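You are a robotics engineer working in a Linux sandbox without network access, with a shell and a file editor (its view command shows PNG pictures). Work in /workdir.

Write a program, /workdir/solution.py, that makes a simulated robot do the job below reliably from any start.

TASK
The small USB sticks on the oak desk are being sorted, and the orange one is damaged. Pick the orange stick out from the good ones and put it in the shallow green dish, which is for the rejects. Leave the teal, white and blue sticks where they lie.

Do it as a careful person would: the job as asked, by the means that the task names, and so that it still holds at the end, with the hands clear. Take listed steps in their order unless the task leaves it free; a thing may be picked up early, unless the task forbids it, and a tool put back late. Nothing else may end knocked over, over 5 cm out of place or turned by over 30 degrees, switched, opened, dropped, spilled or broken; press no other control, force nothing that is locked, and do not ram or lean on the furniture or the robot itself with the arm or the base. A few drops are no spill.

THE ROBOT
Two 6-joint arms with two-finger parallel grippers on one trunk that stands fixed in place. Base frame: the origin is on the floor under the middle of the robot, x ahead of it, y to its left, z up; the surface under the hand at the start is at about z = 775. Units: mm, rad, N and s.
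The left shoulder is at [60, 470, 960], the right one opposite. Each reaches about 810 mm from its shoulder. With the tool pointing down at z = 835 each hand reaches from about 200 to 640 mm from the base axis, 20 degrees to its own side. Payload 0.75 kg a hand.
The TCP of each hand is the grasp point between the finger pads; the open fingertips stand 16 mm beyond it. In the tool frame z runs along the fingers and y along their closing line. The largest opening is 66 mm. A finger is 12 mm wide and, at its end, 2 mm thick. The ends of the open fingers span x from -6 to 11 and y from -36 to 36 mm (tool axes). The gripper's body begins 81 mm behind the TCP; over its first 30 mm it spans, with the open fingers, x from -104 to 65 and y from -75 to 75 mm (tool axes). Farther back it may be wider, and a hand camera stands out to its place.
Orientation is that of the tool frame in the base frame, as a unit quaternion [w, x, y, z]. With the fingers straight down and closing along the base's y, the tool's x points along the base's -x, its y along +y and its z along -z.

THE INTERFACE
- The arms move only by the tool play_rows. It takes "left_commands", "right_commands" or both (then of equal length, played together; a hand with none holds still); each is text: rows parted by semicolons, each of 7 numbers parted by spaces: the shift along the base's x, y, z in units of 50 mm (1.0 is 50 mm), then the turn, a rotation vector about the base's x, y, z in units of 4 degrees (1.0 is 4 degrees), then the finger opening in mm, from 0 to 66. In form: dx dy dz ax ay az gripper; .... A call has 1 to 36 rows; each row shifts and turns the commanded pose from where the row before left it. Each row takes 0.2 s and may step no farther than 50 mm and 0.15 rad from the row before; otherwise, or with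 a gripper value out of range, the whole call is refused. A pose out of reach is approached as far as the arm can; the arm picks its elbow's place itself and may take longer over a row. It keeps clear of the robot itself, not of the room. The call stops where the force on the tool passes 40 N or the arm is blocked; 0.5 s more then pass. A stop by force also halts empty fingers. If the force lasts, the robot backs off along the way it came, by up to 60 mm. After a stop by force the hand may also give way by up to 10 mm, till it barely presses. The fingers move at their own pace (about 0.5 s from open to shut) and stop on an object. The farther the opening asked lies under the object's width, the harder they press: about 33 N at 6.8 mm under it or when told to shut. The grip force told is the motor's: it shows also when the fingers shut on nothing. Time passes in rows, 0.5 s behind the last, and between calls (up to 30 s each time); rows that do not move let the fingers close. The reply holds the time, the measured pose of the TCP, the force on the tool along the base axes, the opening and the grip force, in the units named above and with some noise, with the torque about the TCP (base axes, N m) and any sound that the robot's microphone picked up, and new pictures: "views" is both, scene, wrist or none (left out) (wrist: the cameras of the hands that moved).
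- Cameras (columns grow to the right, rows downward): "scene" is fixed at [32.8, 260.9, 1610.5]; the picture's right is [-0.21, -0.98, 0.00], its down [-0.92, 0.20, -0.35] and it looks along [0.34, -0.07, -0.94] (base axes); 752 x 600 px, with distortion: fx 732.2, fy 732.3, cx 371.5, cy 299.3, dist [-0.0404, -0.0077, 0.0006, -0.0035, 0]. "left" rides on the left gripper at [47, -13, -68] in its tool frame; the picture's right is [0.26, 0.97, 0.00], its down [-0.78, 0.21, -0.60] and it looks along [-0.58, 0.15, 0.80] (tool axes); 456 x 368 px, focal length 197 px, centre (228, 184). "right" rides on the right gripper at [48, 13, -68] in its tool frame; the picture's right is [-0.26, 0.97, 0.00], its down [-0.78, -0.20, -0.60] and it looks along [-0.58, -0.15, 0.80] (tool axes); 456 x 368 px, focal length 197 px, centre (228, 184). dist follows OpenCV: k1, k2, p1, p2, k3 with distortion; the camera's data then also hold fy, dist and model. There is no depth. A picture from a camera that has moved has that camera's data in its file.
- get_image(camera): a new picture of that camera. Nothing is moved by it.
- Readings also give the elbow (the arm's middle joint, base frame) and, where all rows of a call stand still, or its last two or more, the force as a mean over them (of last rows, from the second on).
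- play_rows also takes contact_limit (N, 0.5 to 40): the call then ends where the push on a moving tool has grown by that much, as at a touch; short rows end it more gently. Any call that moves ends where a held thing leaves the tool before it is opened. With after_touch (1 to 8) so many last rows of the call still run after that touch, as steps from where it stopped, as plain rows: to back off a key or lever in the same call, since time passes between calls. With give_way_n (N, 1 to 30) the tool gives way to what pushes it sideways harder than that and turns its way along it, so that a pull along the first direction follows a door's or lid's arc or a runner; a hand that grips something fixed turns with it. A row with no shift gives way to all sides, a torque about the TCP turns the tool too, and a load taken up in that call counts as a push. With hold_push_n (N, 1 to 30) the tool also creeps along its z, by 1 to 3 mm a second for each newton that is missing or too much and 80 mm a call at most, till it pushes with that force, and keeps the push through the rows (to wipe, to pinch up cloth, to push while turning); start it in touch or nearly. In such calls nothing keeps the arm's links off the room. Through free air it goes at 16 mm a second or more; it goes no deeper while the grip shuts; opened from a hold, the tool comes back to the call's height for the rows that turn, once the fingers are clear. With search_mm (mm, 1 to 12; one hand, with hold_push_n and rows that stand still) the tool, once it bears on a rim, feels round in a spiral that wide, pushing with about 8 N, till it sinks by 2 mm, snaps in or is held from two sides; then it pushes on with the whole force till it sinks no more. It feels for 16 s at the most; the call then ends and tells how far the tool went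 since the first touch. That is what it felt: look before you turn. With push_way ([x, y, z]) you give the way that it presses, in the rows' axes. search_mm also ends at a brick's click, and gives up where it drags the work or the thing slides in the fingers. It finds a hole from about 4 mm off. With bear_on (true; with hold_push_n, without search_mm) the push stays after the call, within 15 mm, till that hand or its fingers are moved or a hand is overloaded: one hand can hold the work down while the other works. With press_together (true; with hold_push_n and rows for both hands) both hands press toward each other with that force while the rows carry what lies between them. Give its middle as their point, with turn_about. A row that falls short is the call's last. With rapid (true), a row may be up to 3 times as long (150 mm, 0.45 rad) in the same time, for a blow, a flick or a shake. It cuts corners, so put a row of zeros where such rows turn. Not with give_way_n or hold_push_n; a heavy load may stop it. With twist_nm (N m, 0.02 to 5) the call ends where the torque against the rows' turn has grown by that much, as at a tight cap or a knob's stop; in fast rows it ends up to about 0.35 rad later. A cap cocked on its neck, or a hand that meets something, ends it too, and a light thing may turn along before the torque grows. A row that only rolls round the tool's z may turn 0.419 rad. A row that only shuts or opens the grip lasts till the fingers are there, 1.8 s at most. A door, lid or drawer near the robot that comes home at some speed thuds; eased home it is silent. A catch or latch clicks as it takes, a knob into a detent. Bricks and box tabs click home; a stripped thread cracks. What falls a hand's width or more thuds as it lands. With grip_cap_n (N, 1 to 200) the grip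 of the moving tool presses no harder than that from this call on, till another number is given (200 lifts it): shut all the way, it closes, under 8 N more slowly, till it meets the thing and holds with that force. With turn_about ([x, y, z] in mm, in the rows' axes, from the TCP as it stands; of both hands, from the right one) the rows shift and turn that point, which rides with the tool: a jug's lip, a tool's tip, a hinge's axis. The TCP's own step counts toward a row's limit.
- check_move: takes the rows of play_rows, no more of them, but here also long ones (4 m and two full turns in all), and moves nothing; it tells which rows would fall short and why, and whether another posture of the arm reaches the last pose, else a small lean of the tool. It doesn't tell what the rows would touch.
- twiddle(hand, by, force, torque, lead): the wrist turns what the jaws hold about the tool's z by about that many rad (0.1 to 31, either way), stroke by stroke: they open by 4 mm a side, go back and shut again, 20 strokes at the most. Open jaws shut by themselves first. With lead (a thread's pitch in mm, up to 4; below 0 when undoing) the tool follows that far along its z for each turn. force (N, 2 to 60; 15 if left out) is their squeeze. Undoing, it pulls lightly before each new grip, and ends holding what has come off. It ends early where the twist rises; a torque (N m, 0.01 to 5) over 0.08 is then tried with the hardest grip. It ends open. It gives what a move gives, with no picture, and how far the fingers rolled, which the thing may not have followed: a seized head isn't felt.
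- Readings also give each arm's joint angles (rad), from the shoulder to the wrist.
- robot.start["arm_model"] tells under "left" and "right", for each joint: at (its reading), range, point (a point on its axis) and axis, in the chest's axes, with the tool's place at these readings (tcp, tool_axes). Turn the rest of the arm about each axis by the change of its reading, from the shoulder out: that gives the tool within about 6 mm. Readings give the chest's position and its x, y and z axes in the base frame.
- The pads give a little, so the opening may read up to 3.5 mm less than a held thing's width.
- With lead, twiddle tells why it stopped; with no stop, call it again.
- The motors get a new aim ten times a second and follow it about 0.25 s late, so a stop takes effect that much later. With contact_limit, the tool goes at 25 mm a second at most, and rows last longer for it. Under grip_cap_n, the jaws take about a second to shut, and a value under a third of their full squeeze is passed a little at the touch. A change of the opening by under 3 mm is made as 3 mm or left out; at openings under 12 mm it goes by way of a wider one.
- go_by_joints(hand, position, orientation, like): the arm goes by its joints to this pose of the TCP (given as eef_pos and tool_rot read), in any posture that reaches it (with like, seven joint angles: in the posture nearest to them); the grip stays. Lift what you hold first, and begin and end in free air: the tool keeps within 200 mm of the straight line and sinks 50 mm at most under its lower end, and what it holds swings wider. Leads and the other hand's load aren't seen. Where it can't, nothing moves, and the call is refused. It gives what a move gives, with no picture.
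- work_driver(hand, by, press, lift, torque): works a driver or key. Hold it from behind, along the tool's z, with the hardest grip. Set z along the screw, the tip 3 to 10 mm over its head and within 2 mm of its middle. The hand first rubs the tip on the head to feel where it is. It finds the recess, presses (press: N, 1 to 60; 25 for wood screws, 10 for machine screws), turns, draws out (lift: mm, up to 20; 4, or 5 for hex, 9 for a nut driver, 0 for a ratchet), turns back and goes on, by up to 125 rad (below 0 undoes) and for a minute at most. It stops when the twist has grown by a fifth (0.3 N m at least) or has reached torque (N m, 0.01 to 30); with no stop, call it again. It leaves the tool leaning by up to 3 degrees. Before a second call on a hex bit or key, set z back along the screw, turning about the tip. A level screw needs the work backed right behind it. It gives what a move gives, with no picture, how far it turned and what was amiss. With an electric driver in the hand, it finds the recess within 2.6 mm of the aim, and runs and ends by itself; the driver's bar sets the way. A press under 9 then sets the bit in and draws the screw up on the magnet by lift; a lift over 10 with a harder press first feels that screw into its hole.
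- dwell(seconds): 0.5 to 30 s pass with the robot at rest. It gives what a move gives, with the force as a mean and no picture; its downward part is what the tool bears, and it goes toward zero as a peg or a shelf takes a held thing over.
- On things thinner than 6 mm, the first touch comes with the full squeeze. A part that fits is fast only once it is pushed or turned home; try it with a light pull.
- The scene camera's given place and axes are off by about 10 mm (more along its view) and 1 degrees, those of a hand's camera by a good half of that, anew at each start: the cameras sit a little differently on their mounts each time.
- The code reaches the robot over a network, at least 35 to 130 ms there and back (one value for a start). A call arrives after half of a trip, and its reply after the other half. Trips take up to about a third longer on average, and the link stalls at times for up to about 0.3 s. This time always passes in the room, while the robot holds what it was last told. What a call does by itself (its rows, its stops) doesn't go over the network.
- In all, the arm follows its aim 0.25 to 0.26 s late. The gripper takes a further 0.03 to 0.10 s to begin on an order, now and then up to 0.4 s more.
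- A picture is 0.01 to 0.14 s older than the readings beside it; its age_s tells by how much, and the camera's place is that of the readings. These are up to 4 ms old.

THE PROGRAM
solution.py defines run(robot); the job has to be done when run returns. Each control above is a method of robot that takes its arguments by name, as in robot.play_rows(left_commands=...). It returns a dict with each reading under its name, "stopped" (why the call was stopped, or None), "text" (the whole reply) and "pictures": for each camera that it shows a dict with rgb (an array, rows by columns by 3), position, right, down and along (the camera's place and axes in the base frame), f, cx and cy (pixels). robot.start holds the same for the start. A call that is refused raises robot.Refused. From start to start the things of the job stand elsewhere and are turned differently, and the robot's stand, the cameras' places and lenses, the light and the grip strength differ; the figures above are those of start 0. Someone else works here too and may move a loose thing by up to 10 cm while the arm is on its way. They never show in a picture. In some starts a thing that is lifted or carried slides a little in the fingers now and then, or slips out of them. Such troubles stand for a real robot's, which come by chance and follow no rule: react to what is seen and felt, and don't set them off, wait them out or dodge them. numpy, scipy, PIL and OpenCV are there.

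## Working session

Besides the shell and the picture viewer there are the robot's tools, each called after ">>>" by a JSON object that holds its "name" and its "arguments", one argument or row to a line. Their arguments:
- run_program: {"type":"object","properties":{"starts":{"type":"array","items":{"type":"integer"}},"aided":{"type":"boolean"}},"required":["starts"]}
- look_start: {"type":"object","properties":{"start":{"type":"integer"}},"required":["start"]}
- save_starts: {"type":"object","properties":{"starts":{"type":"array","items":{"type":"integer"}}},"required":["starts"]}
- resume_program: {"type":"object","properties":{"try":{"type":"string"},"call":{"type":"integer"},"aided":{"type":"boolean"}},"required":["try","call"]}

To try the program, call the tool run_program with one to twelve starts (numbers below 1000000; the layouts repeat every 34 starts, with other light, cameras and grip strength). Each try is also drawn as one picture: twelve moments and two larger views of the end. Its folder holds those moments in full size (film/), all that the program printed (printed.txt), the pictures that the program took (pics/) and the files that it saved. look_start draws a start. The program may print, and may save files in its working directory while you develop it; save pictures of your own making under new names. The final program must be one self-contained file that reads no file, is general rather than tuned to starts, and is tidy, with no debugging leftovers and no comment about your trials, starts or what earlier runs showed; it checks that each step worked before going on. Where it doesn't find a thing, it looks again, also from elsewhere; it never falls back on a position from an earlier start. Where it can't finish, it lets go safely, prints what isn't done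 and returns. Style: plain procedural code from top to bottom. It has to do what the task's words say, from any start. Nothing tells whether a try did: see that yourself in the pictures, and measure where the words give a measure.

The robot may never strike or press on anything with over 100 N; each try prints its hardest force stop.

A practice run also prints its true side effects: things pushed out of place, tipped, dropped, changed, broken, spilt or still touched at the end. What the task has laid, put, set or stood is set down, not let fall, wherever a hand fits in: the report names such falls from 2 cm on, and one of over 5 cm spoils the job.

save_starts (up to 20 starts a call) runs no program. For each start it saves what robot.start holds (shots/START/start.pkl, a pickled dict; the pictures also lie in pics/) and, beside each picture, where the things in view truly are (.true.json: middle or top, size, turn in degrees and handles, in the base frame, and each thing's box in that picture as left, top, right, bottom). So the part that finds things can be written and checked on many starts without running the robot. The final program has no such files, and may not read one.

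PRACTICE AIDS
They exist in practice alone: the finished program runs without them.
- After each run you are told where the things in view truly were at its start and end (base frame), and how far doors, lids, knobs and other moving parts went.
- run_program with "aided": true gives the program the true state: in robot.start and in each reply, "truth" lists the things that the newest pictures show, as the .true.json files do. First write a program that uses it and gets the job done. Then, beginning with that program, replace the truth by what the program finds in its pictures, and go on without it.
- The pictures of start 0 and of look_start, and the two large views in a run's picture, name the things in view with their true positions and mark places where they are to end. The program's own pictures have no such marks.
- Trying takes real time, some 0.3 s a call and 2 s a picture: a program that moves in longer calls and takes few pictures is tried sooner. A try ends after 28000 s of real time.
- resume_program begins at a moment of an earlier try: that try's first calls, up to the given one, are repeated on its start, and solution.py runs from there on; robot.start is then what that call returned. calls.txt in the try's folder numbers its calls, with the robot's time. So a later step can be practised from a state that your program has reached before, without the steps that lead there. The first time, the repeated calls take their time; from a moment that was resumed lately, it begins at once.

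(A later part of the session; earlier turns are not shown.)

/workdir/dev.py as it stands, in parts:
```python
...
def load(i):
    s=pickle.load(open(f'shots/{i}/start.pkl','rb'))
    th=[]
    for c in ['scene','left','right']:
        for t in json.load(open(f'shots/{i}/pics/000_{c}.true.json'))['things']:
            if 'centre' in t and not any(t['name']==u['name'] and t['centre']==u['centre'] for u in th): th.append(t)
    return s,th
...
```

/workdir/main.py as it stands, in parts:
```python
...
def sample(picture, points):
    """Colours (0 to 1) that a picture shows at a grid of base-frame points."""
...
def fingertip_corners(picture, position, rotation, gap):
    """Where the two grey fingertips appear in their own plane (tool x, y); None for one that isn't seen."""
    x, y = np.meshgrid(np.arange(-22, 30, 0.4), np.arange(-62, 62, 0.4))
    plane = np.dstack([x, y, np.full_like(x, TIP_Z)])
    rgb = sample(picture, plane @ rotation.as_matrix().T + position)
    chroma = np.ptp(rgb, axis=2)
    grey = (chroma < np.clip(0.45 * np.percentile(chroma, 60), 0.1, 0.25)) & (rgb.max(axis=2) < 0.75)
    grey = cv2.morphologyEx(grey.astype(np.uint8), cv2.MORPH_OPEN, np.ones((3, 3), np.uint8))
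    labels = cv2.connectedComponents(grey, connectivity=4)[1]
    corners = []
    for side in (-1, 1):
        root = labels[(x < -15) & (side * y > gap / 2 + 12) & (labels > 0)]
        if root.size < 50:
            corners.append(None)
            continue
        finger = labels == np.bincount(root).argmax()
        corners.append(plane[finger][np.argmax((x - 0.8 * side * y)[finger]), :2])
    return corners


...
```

View /workdir/runs/015_start579/film.png

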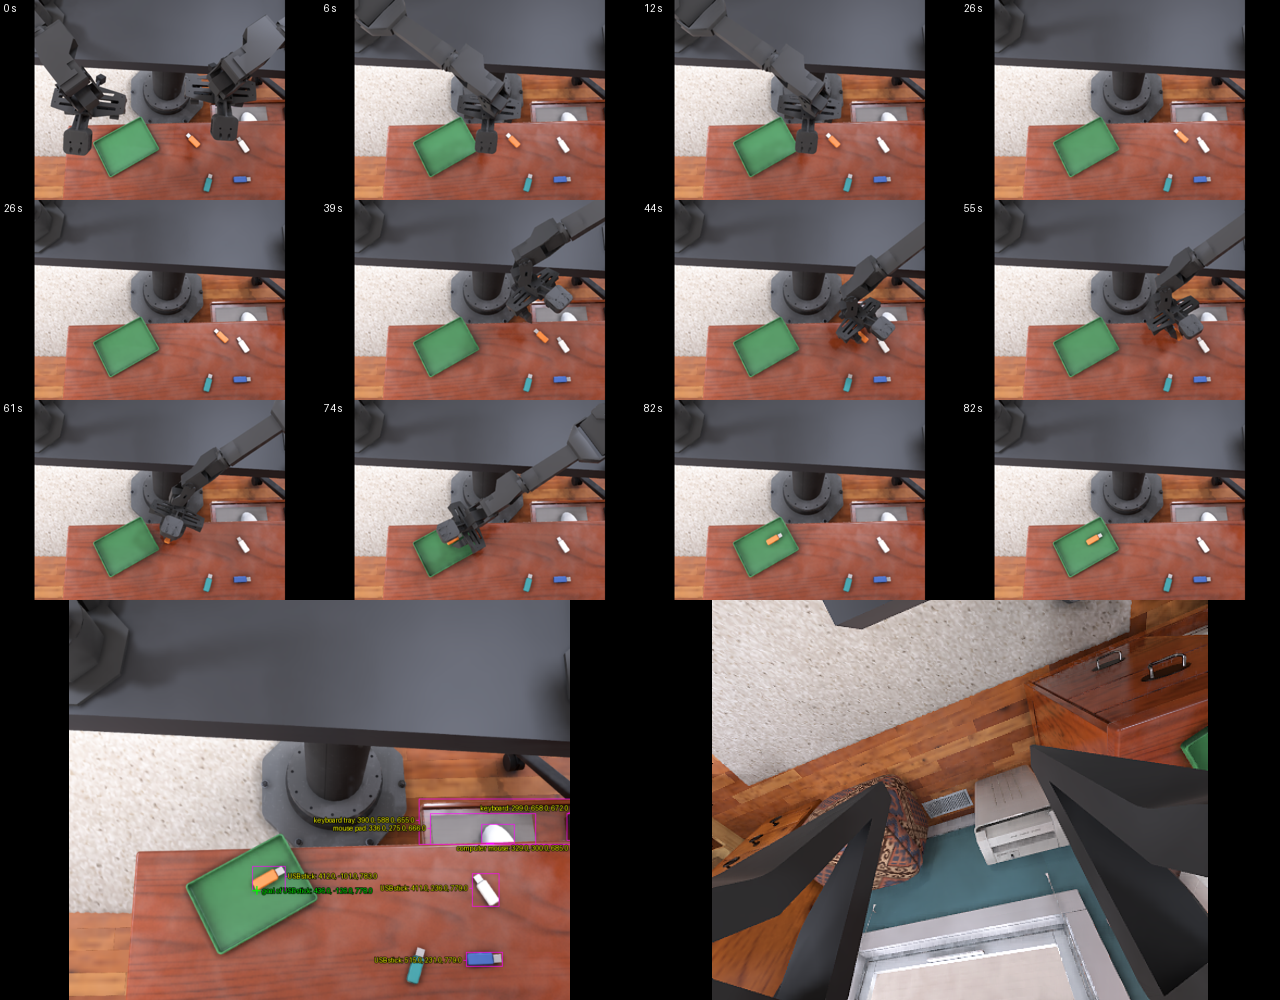

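```bash
cd /workdir && ls runs/015_start579 runs/015_start579/pics runs/015_start579/film && cut -c1-200 runs/015_start579/calls.txt | head -70; ls runs/015_start639/pics
```

```text
runs/015_start579:
calls.txt
film
film.png
pics
printed.txt
solution.py

runs/015_start579/film:
00_0s.png
01_6s.png
02_12s.png
03_26s.png
04_26s.png
05_39s.png
06_44s.png
07_55s.png
08_61s.png
09_74s.png
10_82s.png
11_82s.png

runs/015_start579/pics:
000_left.json
000_left.png
000_right.json
000_right.png
000_scene.json
000_scene.png
001_scene.json
001_scene.png
006_right.json
006_right.png
009_right.json
009_right.png
012_right.json
012_right.png
014_right.json
014_right.png
017_right.json
017_right.png
020_right.json
020_right.png
023_scene.json
023_scene.png
027_left.json
027_left.png
030_left.json
030_left.png
032_left.json
032_left.png
035_left.json
035_left.png
037_left.json
037_left.png
039_left.json
039_left.png
041_left.json
041_left.png
050_left.json
050_left.png
064_left.json
064_left.png
072_left.json
072_left.png
079_scene.json
079_scene.png
1 0.1 s get_image
2 4.1 s play_rows
3 6.2 s play_rows
4 7.6 s play_rows
5 7.7 s get_image
6 8.9 s play_rows
7 10.4 s play_rows
8 10.5 s get_image
9 11.8 s play_rows
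10 11.9 s get_image
11 15.2 s play_rows
12 15.3 s get_image
13 17.2 s play_rows
14 17.3 s get_image
15 18.4 s play_rows
16 21.6 s play_rows
17 21.7 s get_image
18 25.8 s play_rows
19 25.9 s get_image
20 29.7 s play_rows
21 31.1 s play_rows
22 31.3 s get_image
23 32.5 s play_rows
24 34.0 s play_rows
25 34.1 s get_image
26 35.8 s play_rows
27 35.9 s get_image
28 39.2 s play_rows
29 39.3 s get_image
30 41.4 s play_rows
31 41.5 s get_image
32 42.9 s play_rows
33 43.1 s get_image
34 44.1 s play_rows
35 44.2 s get_image
36 45.1 s play_rows
37 45.9 s play_rows
38 46.8 s play_rows
39 47.6 s play_rows
40 48.5 s play_rows
41 49.5 s play_rows
42 49.7 s get_image
43 51.3 s play_rows
44 52.8 s play_rows
45 54.0 s play_rows
46 55.4 s play_rows
47 56.9 s play_rows
48 58.3 s play_rows
49 59.8 s play_rows
50 61.2 s play_rows
51 62.7 s play_rows
52 64.1 s play_rows
53 65.6 s play_rows
54 65.7 s get_image
55 67.2 s play_rows
56 68.0 s play_rows
57 68.9 s play_rows
58 69.7 s play_rows
59 70.5 s play_rows
60 71.6 s play_rows
61 71.7 s get_image
62 73.8 s play_rows
63 75.9 s play_rows
64 77.3 s play_rows
65 82.2 s play_rows
66 82.3 s get_image
000_left.json
000_left.png
000_right.json
000_right.png
000_scene.json
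000_scene.png
001_scene.json
001_scene.png
006_right.json
006_right.png
009_right.json
009_right.png
013_right.json
013_right.png
016_right.json
016_right.png
020_right.json
020_right.png
023_right.json
023_right.png
027_right.json
027_right.png
030_right.json
030_right.png
033_right.json
033_right.png
035_right.json
035_right.png
037_right.json
037_right.png
039_right.json
039_right.png
042_right.json
042_right.png
052_right.json
052_right.png
062_right.json
062_right.png
064_right.json
064_right.png
074_right.json
074_right.png
081_scene.json
081_scene.png
```

```bash
cd /workdir && python3 - <<'E'
from PIL import Image, ImageDraw
def sheet(run,names,out,cols=3):
    ims=[Image.open(f'runs/{run}/pics/{n}.png').convert('RGB') for n in names]
    w,h=ims[0].size
    S=Image.new('RGB',(w*cols,h*((len(ims)+cols-1)//cols)))
    for i,(im,n) in enumerate(zip(ims,names)):
        ImageDraw.Draw(im).text((4,4),n,fill=(255,255,0))
        S.paste(im,(w*(i%cols),h*(i//cols)))
    S.save(out)
sheet('015_start579',[f'{i:03d}_right' for i in (6,9,12,14,17,20)],'pics/s579.png')
sheet('015_start639',[f'{i:03d}_right' for i in (6,9,13,16,20,23,27,30,42)],'pics/s639.png')
E
```

```text
(no output)
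```

View /workdir/pics/s579.png

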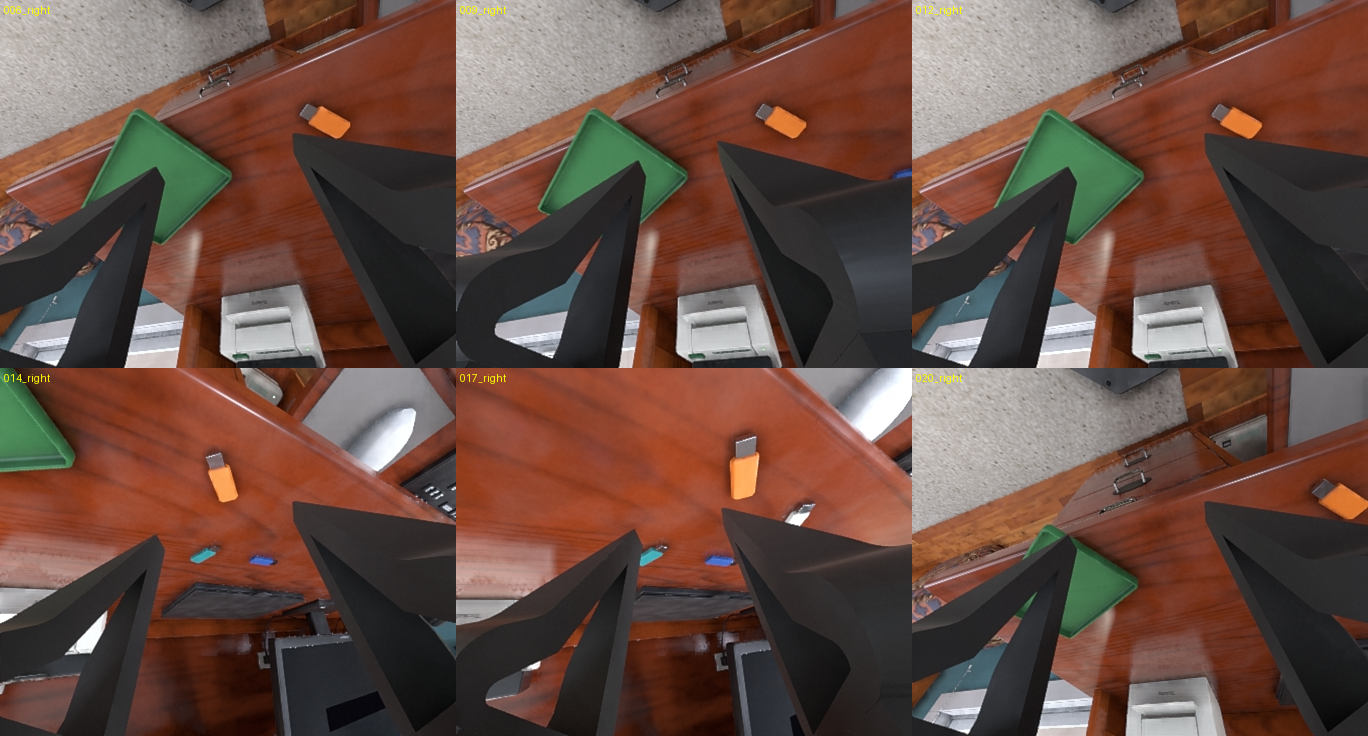

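View /workdir/pics/s639.png

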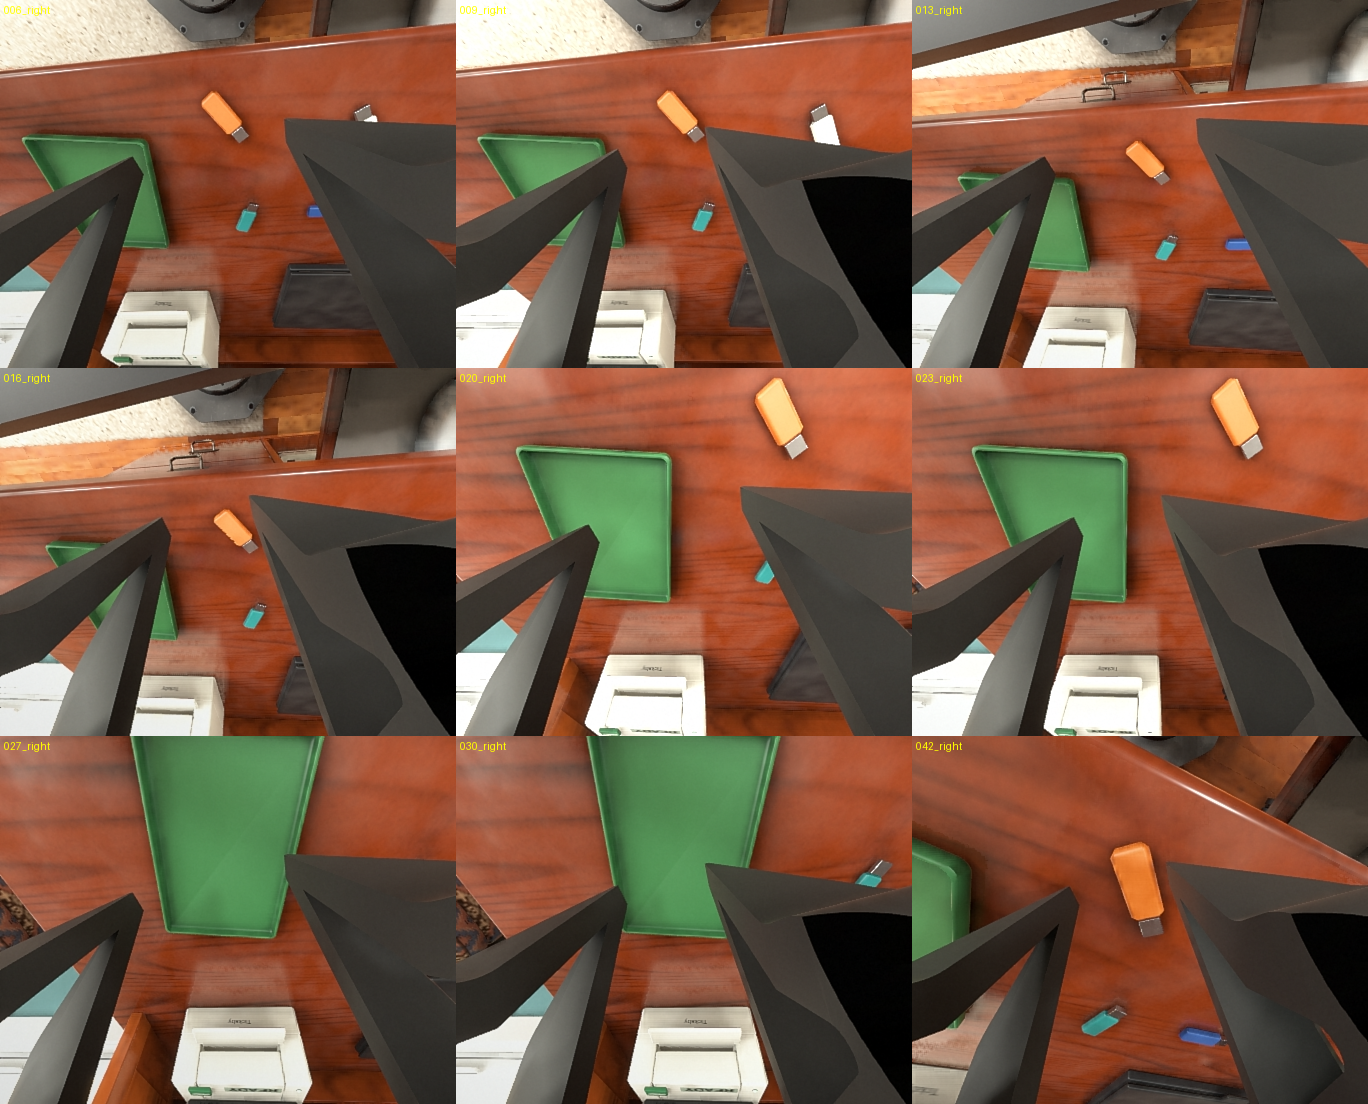

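```bash
cd /workdir && cat runs/015_start639/pics/006_right.json; echo; cat runs/015_start579/pics/006_right.json; echo; cat t3.py | head -60; python3 - <<'E'
import pickle
s=pickle.load(open('shots/0/start.pkl','rb'))
print({k:(v if k!='rgb' else None) for k,v in s['pictures']['right'].items()})
E
```

```text
{"position": [222.1, 44.9, 968.1], "right": [0.2578, 0.9661, -0.0054], "down": [0.7724, -0.2028, 0.6019], "along": [0.5804, -0.1594, -0.7985], "f": 196.6, "cx": 228.0, "cy": 184.0, "age_s": 0.048}
{"position": [314.8, 8.8, 971.5], "right": [0.2586, 0.966, 0.0044], "down": [0.7709, -0.2091, 0.6016], "along": [0.5821, -0.1521, -0.7988], "f": 196.6, "cx": 228.0, "cy": 184.0, "age_s": 0.072}
from dev import *
import main as M
rng=np.random.default_rng(0); out={}
tot=0
for i in range(34):
    s,th=load(i); d=[t for t in th if t['name']=='coin dish'][0]; t=[t for t in th if t['name']=='USB stick'][0];a=np.radians(t['yaw'])
    for k in range(12):
        st={'xy':np.array(t['centre'][:2])-6*np.array([-np.sin(a),np.cos(a)]),'heading':a+np.pi/2}
        di={'xy':np.array(d['centre'][:2],float),'heading':np.radians(d['yaw'])}
        w=(st,di)[k%2]; w['xy']=w['xy']+rng.uniform(60,100)*M.direction(rng.uniform(0,7)); tot+=1
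        c,h=min((M.plan_grasp(h,st,di)[0],h) for h in M.SIDE)
        kind='unreachable stick' if c>=1000 else None
        if kind is None and M.plan_place(h,M.landing_place(h,di),M.plan_grasp(h,st,di)[1])[0]>=1000:
            kind='relay' if M.plan_place(M.OTHER[h],M.landing_place(M.OTHER[h],di),np.zeros(6))[0]<1000 else 'unreachable dish'
        if kind: out.setdefault(kind,[]).append((i,st['xy'].round().tolist(),round(np.degrees(M.axis_turn(st['heading']))),di['xy'].round().tolist()))
print(tot)
for k,v in out.items(): print(k,len(v),v)
{'position': array([ 243. ,   31.2, 1004.3]), 'right': array([ 0.2525,  0.9674, -0.0153]), 'down': array([ 0.7803, -0.1942,  0.5945]), 'along': array([ 0.5722, -0.1621, -0.8039]), 'f': 196.6, 'cx': 228.0, 'cy': 184.0, 'age_s': 0.082, 'rgb': None}
```

>>> {"name": "save_starts", "arguments": {
  "starts": [639]
}}

```text
shots/639: start.pkl, pics/000_scene.true.json, pics/000_right.true.json, pics/000_left.true.json
```

```bash
cd /workdir && cat > t4.py <<'E'
import json, sys, pickle, itertools, numpy as np, cv2
from PIL import Image
from scipy.spatial.transform import Rotation
import main as M
def pic(run,n):
    p=json.load(open(f'runs/{run}/pics/{n}.json'))
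    for k in ('position','right','down','along'): p[k]=np.array(p[k])
    p['rgb']=np.array(Image.open(f'runs/{run}/pics/{n}.png').convert('RGB')); return p
def mount(start,hand):
    s=pickle.load(open(f'shots/{start}/start.pkl','rb')); p=s['pictures'][hand]
    w,x,y,z=s[hand+'_tool_rot']; R=Rotation.from_quat([x,y,z,w])
    return R.inv().apply(p['position']-np.array(s[hand+'_eef_pos'])), R.inv().apply([p['right'],p['down'],p['along']])
if __name__=='__main__':
    off,ax=mount(639,'right'); print(off,ax)
    tiles=[]
    for n,gap in zip((6,9,13,16,20,23,27,30),(66,38)*4):
        p=pic('015_start639',f'{n:03d}_right')
        R=Rotation.align_vectors([p['right'],p['down'],p['along']],ax)[0]
        pos=p['position']-R.apply(off)
        c=M.fingertip_corners(p,pos,R,gap); print(n,gap,c)
        x,y=np.meshgrid(np.arange(-22,30,0.4),np.arange(-62,62,0.4))
        rgb=M.sample(p,np.dstack([x,y,np.full_like(x,16.)])@R.as_matrix().T+pos)
        t=(rgb*255).astype(np.uint8).copy()
        for k in c:
            if k is not None: cv2.circle(t,(int((k[0]+22)/.4),int((k[1]+62)/.4)),2,(255,255,0),-1)
        tiles.append(t)
    Image.fromarray(np.hstack(tiles)).resize((130*8*3//2,310*3//2)).save('pics/c639.png')
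E
python3 t4.py
```

```text
[ 46.021203    12.64457363 -68.23689348] [[-0.25638083  0.96653651  0.00102273]
 [-0.77533545 -0.20501667 -0.59740848]
 [-0.57721672 -0.15391848  0.80205921]]
6 66 [array([ 20.8, -35.2]), array([12.4, 29.2])]
9 38 [array([ 20.8, -34.8]), array([12.8, 13.6])]
13 66 [None, array([12.4, 29.2])]
16 38 [array([ 13.2, -29.6]), array([12.4, 13.6])]
20 66 [None, array([12. , 29.2])]
23 38 [array([ 12.8, -29.2]), array([12., 14.])]
27 66 [None, array([12.8, 29.2])]
30 38 [array([ 13.2, -29.2]), array([12.4, 13.6])]
```

View /workdir/pics/c639.png

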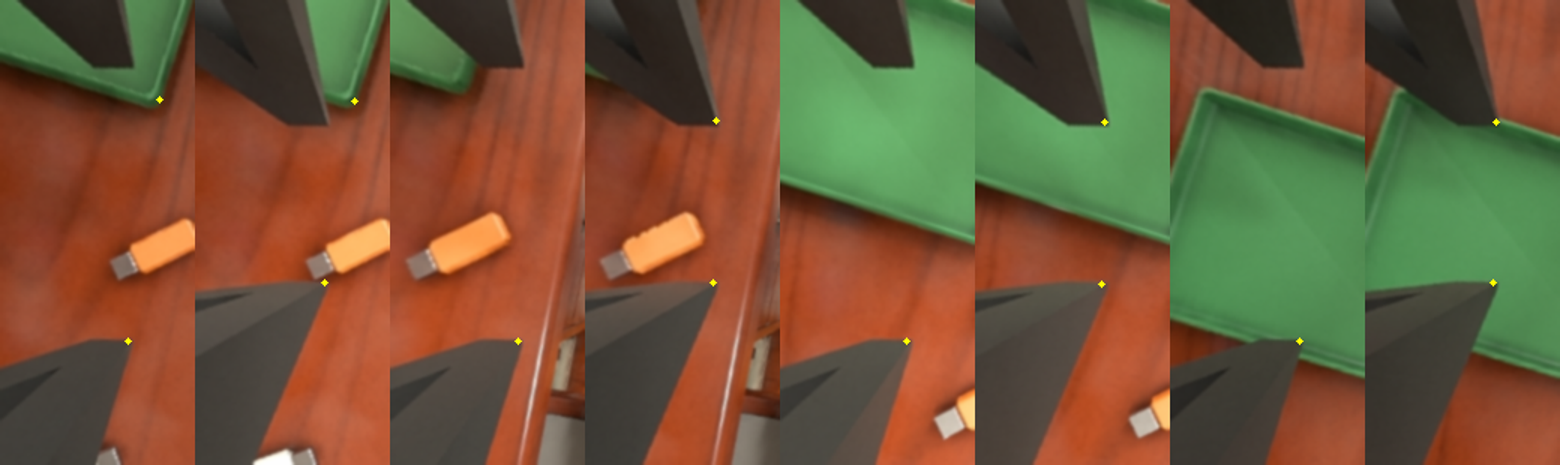

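```bash
cd /workdir && cp main.py main_v3.py && cat > t5.py <<'E'
import glob, os, pickle, re, numpy as np, types
from scipy.spatial.transform import Rotation
src=open('main_v3.py').read()
def variant(*subs):
    s=src
    for a,b in subs:
        assert a in s,a
        s=s.replace(a,b)
    m=types.ModuleType('m'); exec(s,m.__dict__); return m
V={'old':variant(),
   'w76':variant(('np.arange(-62, 62, 0.4)','np.arange(-76, 76, 0.4)')),
   'w72x10':variant(('np.arange(-62, 62, 0.4)','np.arange(-72, 72, 0.4)'),('(x < -15)','(x < -10)')),
   'w76x10':variant(('np.arange(-62, 62, 0.4)','np.arange(-76, 76, 0.4)'),('(x < -15)','(x < -10)')),}
if __name__=='__main__':
    res={k:[] for k in V}
    for d in sorted(glob.glob('shots/*/start.pkl')):
        s=pickle.load(open(d,'rb'))
        for hand in ('left','right'):
            p=s['pictures'][hand]; w,x,y,z=s[hand+'_tool_rot']; R=Rotation.from_quat([x,y,z,w])
            for k,m in V.items():
                c=m.fingertip_corners(p,np.array(s[hand+'_eef_pos']),R,66.)
                res[k].append(np.concatenate([q if q is not None else [np.nan]*2 for q in c]))
    for k,r in res.items():
        r=np.array(r); none=np.isnan(r).any(1); good=(np.abs(r[:,0]-r[:,2])<2)&(np.abs(r[:,3]-r[:,1]-66.6)<16)
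        print(k,len(r),'none',none.sum(),'good',good.sum())
        g=r[good]; print('  x',g[:,0].mean().round(1),g[:,0].std().round(1),g[:,0].min(),g[:,0].max(),' ymid',((g[:,1]+g[:,3])/2).std().round(1),((g[:,1]+g[:,3])/2).min(),((g[:,1]+g[:,3])/2).max(),' span',(g[:,3]-g[:,1]).min(),(g[:,3]-g[:,1]).max())
E
python3 t5.py
cat > t6.py <<'E'
import glob, re, numpy as np, os
from scipy.spatial.transform import Rotation
from t4 import pic
from t5 import V
NOM={'left':([47,-13,-68],[[.26,.97,0],[-.78,.21,-.6],[-.58,.15,.8]]),'right':([48,13,-68],[[-.26,.97,0],[-.78,-.2,-.6],[-.58,-.15,.8]])}
known=np.array([(7,s*(g/2+.3)) for g in (66,38) for s in (-1,1)]); spread=known-known.mean(0)
ok={k:0 for k in V}; n=0
for run in sorted(glob.glob('runs/01[0-9]_*')):
    run=os.path.basename(run)
    names=sorted(os.path.basename(f)[:-4] for f in glob.glob(f'runs/{run}/pics/*.png'))
    names=[q for q in names if not q.startswith('000') and 'scene' not in q]
    if len(names)<2: continue
    hand=names[0].split('_')[1]; n+=1; line=[]
    for k,m in V.items():
        seen=[]
        for q,gap in zip(names[:2],(66,38)):
            p=pic(run,q); R=Rotation.align_vectors([p['right'],p['down'],p['along']],NOM[hand][1])[0]
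            seen+=m.fingertip_corners(p,p['position']-R.apply(NOM[hand][0]),R,gap)
        if any(c is None for c in seen): line.append('none'); continue
        seen=np.array(seen); sc=(seen*spread).sum()/(spread**2).sum(); mis=np.abs(seen-seen.mean(0)-sc*spread).max()
        ok[k]+=mis<1.5; line.append(f'{mis:.1f}')
    if len(set(line))>1 or line[0]=='none' or float(line[0])>1.5: print(run,hand,line)
print(n,ok)
E
python3 t6.py
```

```text
old 202 none 1 good 144
  x 6.9 4.0 -2.800000000000068 17.999999999999858  ymid 3.8 -12.800000000000175 7.599999999999753  span 51.59999999999981 78.79999999999973
w76 202 none 0 good 141
  x 7.0 4.0 -2.800000000000068 17.59999999999986  ymid 3.9 -15.199999999999136 7.600000000001188  span 51.60000000000073 78.80000000000112
w72x10 202 none 0 good 141
  x 7.0 4.0 -2.800000000000068 17.999999999999858  ymid 4.0 -15.199999999999193 7.600000000001131  span 51.60000000000073 78.80000000000112
w76x10 202 none 0 good 141
  x 7.0 4.0 -2.800000000000068 17.59999999999986  ymid 3.9 -15.199999999999136 7.600000000001188  span 51.60000000000073 78.80000000000112
010_start26 right ['0.5', '0.5', '0.7', '0.5']
010_start3 left ['13.2', '13.3', '13.3', '13.3']
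011_start134 left ['12.3', '12.0', '12.0', '12.0']
011_start143 left ['18.0', '18.1', '18.0', '18.1']
013_start204 left ['0.2', '0.1', '0.1', '0.1']
013_start206 left ['0.5', '0.4', '0.5', '0.4']
013_start213 left ['4.4', '4.4', '4.4', '4.4']
013_start218 left ['6.4', '6.4', '6.4', '6.4']
013_start219 left ['1.9', '1.9', '1.9', '1.9']
013_start220 left ['0.3', '0.2', '0.2', '0.2']
013_start225 left ['0.3', '0.2', '0.3', '0.2']
014_start227 left ['10.4', '10.4', '10.4', '10.4']
014_start232 left ['19.5', '19.5', '19.5', '19.5']
014_start237 left ['9.6', '19.6', '19.6', '19.6']
015_start555 left ['2.4', '2.4', '2.4', '2.4']
015_start639 right ['7.9', '8.4', '8.4', '8.4']
015_start712 left ['7.8', '8.0', '8.0', '8.0']
015_start717 left ['22.9', '22.9', '22.9', '22.9']
015_start797 left ['4.1', '1.7', '3.5', '1.7']
47 {'old': np.int64(33), 'w76': np.int64(33), 'w72x10': np.int64(33), 'w76x10': np.int64(33)}
```

```bash
cd /workdir && sed -i 's/np.arange(-62, 62, 0.4)/np.arange(-76, 76, 0.4)/; s/root = labels\[(x < -15)/root = labels[(x < -10)/' main.py && diff main_v3.py main.py; cat > t7.py <<'E'
import glob, numpy as np, os, itertools
from scipy.spatial.transform import Rotation
from t4 import pic
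import main, main_v3
NOM={'left':([47,-13,-68],[[.26,.97,0],[-.78,.21,-.6],[-.58,.15,.8]]),'right':([48,13,-68],[[-.26,.97,0],[-.78,-.2,-.6],[-.58,-.15,.8]])}
known=np.array([(7,s*(g/2+.3)) for g in (66,38) for s in (-1,1)]); spread=known-known.mean(0)
for run in sorted(glob.glob('runs/01[3-9]_*')):
    run=os.path.basename(run)
    names=sorted(os.path.basename(f)[:-4] for f in glob.glob(f'runs/{run}/pics/*.png'))
    names=[q for q in names if not q.startswith('000') and 'scene' not in q]
    hand=names[0].split('_')[1]; line=[]
    for m in (main_v3,main):
        S=[[] for _ in known]; out=None
        for place in range(4):
            for i,gap in enumerate((66,38)):
                p=pic(run,names[2*place+i]); R=Rotation.align_vectors([p['right'],p['down'],p['along']],NOM[hand][1])[0]
                for f,c in enumerate(m.fingertip_corners(p,p['position']-R.apply(NOM[hand][0]),R,gap)):
                    if c is not None: S[2*i+f].append(c)
            best=1.5
            for seen in map(np.array,itertools.product(*S)):
                sc=(seen*spread).sum()/(spread**2).sum(); mis=np.abs(seen-seen.mean(0)-sc*spread).max()
                if .7<sc<1.4 and mis<best: best=mis; out=(place,round(float(mis),1),seen.mean(0).round(1).tolist(),round(float(sc),2))
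            if out: break
        line.append(out)
    if line[0] is None or line[1] is None or line[0][0] or line[1][0] or np.abs(np.subtract(line[0][2],line[1][2])).max()>.3: print(run,hand,line)
E
python3 t7.py
```

```text
247c247
<     x, y = np.meshgrid(np.arange(-22, 30, 0.4), np.arange(-62, 62, 0.4))
---
>     x, y = np.meshgrid(np.arange(-22, 30, 0.4), np.arange(-76, 76, 0.4))
256c256
<         root = labels[(x < -15) & (side * y > gap / 2 + 12) & (labels > 0)]
---
>         root = labels[(x < -10) & (side * y > gap / 2 + 12) & (labels > 0)]
013_start213 left [(1, 0.1, [2.8, -10.4], 1.01), (1, 0.1, [2.8, -10.4], 1.01)]
013_start218 left [(1, 0.3, [6.3, -0.8], 0.96), (1, 0.3, [6.3, -0.8], 0.96)]
013_start219 left [(2, 0.0, [6.4, -4.0], 1.03), (2, 0.1, [6.4, -3.8], 1.04)]
014_start227 left [(1, 0.3, [10.4, -5.6], 1.06), (1, 0.3, [10.4, -5.6], 1.06)]
014_start232 left [(2, 0.4, [4.0, -0.7], 0.94), (2, 0.4, [4.0, -0.7], 0.94)]
014_start237 left [(1, 0.3, [-0.7, -0.9], 0.95), None]
015_start555 left [(1, 0.2, [8.2, 1.2], 1.0), (1, 0.2, [8.2, 1.2], 1.0)]
015_start639 right [None, (1, 0.2, [14.6, -7.3], 1.11)]
015_start712 left [(1, 0.5, [11.1, -12.6], 1.14), (1, 0.5, [11.1, -12.6], 1.14)]
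015_start717 left [(2, 0.2, [-0.8, 4.8], 1.13), (2, 0.2, [-0.8, 4.7], 1.14)]
015_start797 left [(1, 0.4, [12.1, -7.7], 0.99), (1, 0.4, [12.1, -7.7], 0.99)]
```

```bash
cd /workdir && cat > t8.py <<'E'
import glob, numpy as np, os, sys, cv2
from PIL import Image
from scipy.spatial.transform import Rotation
from t4 import pic
import main as M
NOM={'left':([47,-13,-68],[[.26,.97,0],[-.78,.21,-.6],[-.58,.15,.8]]),'right':([48,13,-68],[[-.26,.97,0],[-.78,-.2,-.6],[-.58,-.15,.8]])}
rows=[]
for run in sys.argv[1:]:
    names=sorted(os.path.basename(f)[:-4] for f in glob.glob(f'runs/{run}/pics/*.png'))
    names=[q for q in names if not q.startswith('000') and 'scene' not in q]
    hand=names[0].split('_')[1]; tiles=[]
    for q,gap in zip(names[:4],(66,38)*2):
        p=pic(run,q); R=Rotation.align_vectors([p['right'],p['down'],p['along']],NOM[hand][1])[0]; pos=p['position']-R.apply(NOM[hand][0])
        c=M.fingertip_corners(p,pos,R,gap)
        x,y=np.meshgrid(np.arange(-22,30,0.4),np.arange(-76,76,0.4))
        t=(M.sample(p,np.dstack([x,y,np.full_like(x,16.)])@R.as_matrix().T+pos)*255).astype(np.uint8).copy()
        for k in c:
            if k is not None: cv2.circle(t,(int((k[0]+22)/.4),int((k[1]+76)/.4)),3,(255,255,0),-1)
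        tiles.append(t)
    rows.append(np.hstack(tiles))
Image.fromarray(np.vstack([np.hstack(rows[i:i+3]) for i in range(0,len(rows),3)])).save('pics/c.png')
E
python3 t8.py 014_start237 014_start232 015_start717 013_start219 015_start712 014_start227
```

```text
(no output)
```

View /workdir/pics/c.png

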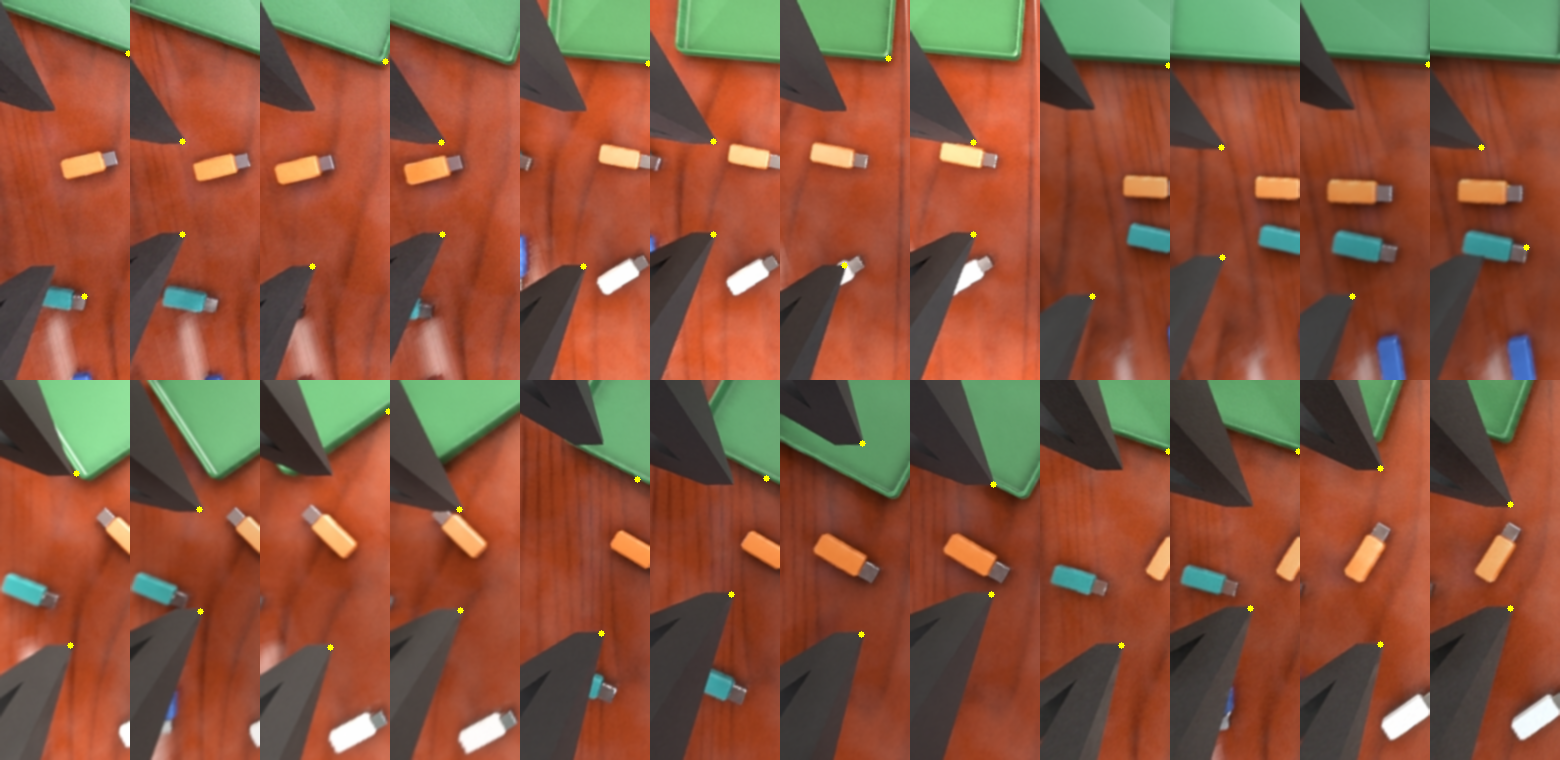

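```bash
cd /workdir && cat > t9.py <<'E'
import glob, re, numpy as np, os, types
from scipy.spatial.transform import Rotation
from t4 import pic
from t5 import variant
W=[('np.arange(-62, 62, 0.4)','np.arange(-76, 76, 0.4)'),('(x < -15)','(x < -10)')]
def thick(k,d):
    return variant(*W,
      ('    labels = cv2.connectedComponents(grey, connectivity=4)[1]\n',
       f'    disc = cv2.getStructuringElement(cv2.MORPH_ELLIPSE, ({k}, {k}))\n    big = cv2.getStructuringElement(cv2.MORPH_ELLIPSE, ({d}, {d}))\n    labels = cv2.connectedComponents(cv2.morphologyEx(grey, cv2.MORPH_OPEN, disc), connectivity=4)[1]\n'),
      ('finger = labels == np.bincount(root).argmax()','finger = (cv2.dilate((labels == np.bincount(root).argmax()).astype(np.uint8), big) & grey) > 0'))
V={'old':variant(),'wide':variant(*W),'t9':thick(9,9),'t13':thick(13,13),'t17':thick(17,17),'t21':thick(21,21),'t25':thick(25,25)}
NOM={'left':([47,-13,-68],[[.26,.97,0],[-.78,.21,-.6],[-.58,.15,.8]]),'right':([48,13,-68],[[-.26,.97,0],[-.78,-.2,-.6],[-.58,-.15,.8]])}
known=np.array([(7,s*(g/2+.3)) for g in (66,38) for s in (-1,1)]); spread=known-known.mean(0)
ok={k:0 for k in V}; n=0; diff={k:[] for k in V}
for run in sorted(glob.glob('runs/01[0-9]_*')):
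    run=os.path.basename(run)
    names=sorted(os.path.basename(f)[:-4] for f in glob.glob(f'runs/{run}/pics/*.png'))
    names=[q for q in names if not q.startswith('000') and 'scene' not in q]
    if len(names)<2: continue
    hand=names[0].split('_')[1]; n+=1; line=[]; ref=None
    for k,m in V.items():
        seen=[]
        for q,gap in zip(names[:2],(66,38)):
            p=pic(run,q); R=Rotation.align_vectors([p['right'],p['down'],p['along']],NOM[hand][1])[0]
            seen+=m.fingertip_corners(p,p['position']-R.apply(NOM[hand][0]),R,gap)
        if any(c is None for c in seen): line.append('none'); continue
        seen=np.array(seen); sc=(seen*spread).sum()/(spread**2).sum(); mis=np.abs(seen-seen.mean(0)-sc*spread).max()
        ok[k]+=int(mis<1.5); line.append(f'{mis:.1f}')
        if k=='old' and mis<1.5: ref=seen
        if ref is not None: diff[k].append(np.abs(seen-ref).max())
    if any(q=='none' or float(q)>1 for q in line): print(run,hand,line)
print(n,ok); print({k:np.max(v).round(1) for k,v in diff.items()})
E
python3 t9.py
```

```text
010_start3 left ['13.2', '13.3', '0.4', '0.4', '0.4', '0.4', '0.4']
011_start110 left ['0.3', '0.3', '0.3', '0.3', '0.3', '0.3', '1.2']
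011_start134 left ['12.3', '12.0', '0.4', '0.4', '0.4', '0.4', '3.0']
011_start143 left ['18.0', '18.1', '0.3', '0.3', '0.3', '0.3', '0.3']
013_start213 left ['4.4', '4.4', '4.4', '1.7', '1.9', '1.7', '1.9']
013_start218 left ['6.4', '6.4', '1.6', '1.9', '1.6', '1.6', '1.3']
013_start219 left ['1.9', '1.9', '1.9', '1.9', '1.9', '1.9', '1.9']
014_start227 left ['10.4', '10.4', '0.3', '0.3', '0.3', '0.3', '0.3']
014_start232 left ['19.5', '19.5', '0.3', '0.3', '0.3', '0.3', '0.3']
014_start237 left ['9.6', '19.6', '0.1', '0.1', '0.1', '0.1', '0.1']
015_start555 left ['2.4', '2.4', '2.4', '1.0', '1.0', '3.3', '3.6']
015_start639 right ['7.9', '8.4', '1.7', '1.7', '2.0', '4.7', '4.8']
015_start712 left ['7.8', '8.0', '0.3', '0.3', '0.3', '2.1', '2.3']
015_start717 left ['22.9', '22.9', '0.2', '0.2', '0.2', '0.2', '0.2']
015_start797 left ['4.1', '1.7', '1.7', '1.7', '2.6', '2.9', '3.5']
47 {'old': 33, 'wide': 33, 't9': 41, 't13': 42, 't17': 42, 't21': 40, 't25': 40}
{'old': np.float64(0.0), 'wide': np.float64(0.8), 't9': np.float64(0.8), 't13': np.float64(0.8), 't17': np.float64(0.8), 't21': np.float64(0.8), 't25': np.float64(2.0)}
```

```bash
cd /workdir && python3 - <<'E'
s=open('main.py').read()
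a='''    labels = cv2.connectedComponents(grey, connectivity=4)[1]
'''
b='''    disc = cv2.getStructuringElement(cv2.MORPH_ELLIPSE, (13, 13))
    solid = cv2.morphologyEx(grey, cv2.MORPH_OPEN, disc)    # without thin grey edges that run up to a finger
    labels = cv2.connectedComponents(solid, connectivity=4)[1]
'''
assert a in s; s=s.replace(a,b)
a='''        finger = labels == np.bincount(root).argmax()
'''
b='''        finger = (cv2.dilate((labels == np.bincount(root).argmax()).astype(np.uint8), disc) & grey) > 0
'''
assert a in s; s=s.replace(a,b)
open('main.py','w').write(s)
E
sed -n 245,266p main.py; python3 t7.py; cp main.py solution.py; awk 'length>120' solution.py; md5sum solution.py
```

```text
def fingertip_corners(picture, position, rotation, gap):
    """Where the two grey fingertips appear in their own plane (tool x, y); None for one that isn't seen."""
    x, y = np.meshgrid(np.arange(-22, 30, 0.4), np.arange(-76, 76, 0.4))
    plane = np.dstack([x, y, np.full_like(x, TIP_Z)])
    rgb = sample(picture, plane @ rotation.as_matrix().T + position)
    chroma = np.ptp(rgb, axis=2)
    grey = (chroma < np.clip(0.45 * np.percentile(chroma, 60), 0.1, 0.25)) & (rgb.max(axis=2) < 0.75)
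    grey = cv2.morphologyEx(grey.astype(np.uint8), cv2.MORPH_OPEN, np.ones((3, 3), np.uint8))
    disc = cv2.getStructuringElement(cv2.MORPH_ELLIPSE, (13, 13))
    solid = cv2.morphologyEx(grey, cv2.MORPH_OPEN, disc)    # without thin grey edges that run up to a finger
    labels = cv2.connectedComponents(solid, connectivity=4)[1]
    corners = []
    for side in (-1, 1):
        root = labels[(x < -10) & (side * y > gap / 2 + 12) & (labels > 0)]
        if root.size < 50:
            corners.append(None)
            continue
        finger = (cv2.dilate((labels == np.bincount(root).argmax()).astype(np.uint8), disc) & grey) > 0
        corners.append(plane[finger][np.argmax((x - 0.8 * side * y)[finger]), :2])
    return corners


013_start213 left [(1, 0.1, [2.8, -10.4], 1.01), (1, 0.1, [2.8, -10.4], 1.01)]
013_start218 left [(1, 0.3, [6.3, -0.8], 0.96), (1, 0.3, [6.3, -0.8], 0.96)]
013_start219 left [(2, 0.0, [6.4, -4.0], 1.03), (1, 0.2, [6.2, -4.0], 1.05)]
014_start227 left [(1, 0.3, [10.4, -5.6], 1.06), (0, 0.3, [10.5, -5.6], 1.07)]
014_start232 left [(2, 0.4, [4.0, -0.7], 0.94), (0, 0.3, [3.6, -1.0], 0.95)]
014_start237 left [(1, 0.3, [-0.7, -0.9], 0.95), (0, 0.1, [-0.8, -1.0], 0.96)]
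015_start555 left [(1, 0.2, [8.2, 1.2], 1.0), (0, 1.0, [8.6, 1.4], 0.99)]
015_start639 right [None, (1, 0.2, [14.6, -7.2], 1.11)]
015_start712 left [(1, 0.5, [11.1, -12.6], 1.14), (0, 0.3, [10.9, -12.7], 1.14)]
015_start717 left [(2, 0.2, [-0.8, 4.8], 1.13), (0, 0.2, [-1.0, 4.7], 1.14)]
015_start797 left [(1, 0.4, [12.1, -7.7], 0.99), (1, 0.4, [12.1, -7.7], 0.99)]
597e7383c90c688594f34fdd13adbc8a  solution.py
```

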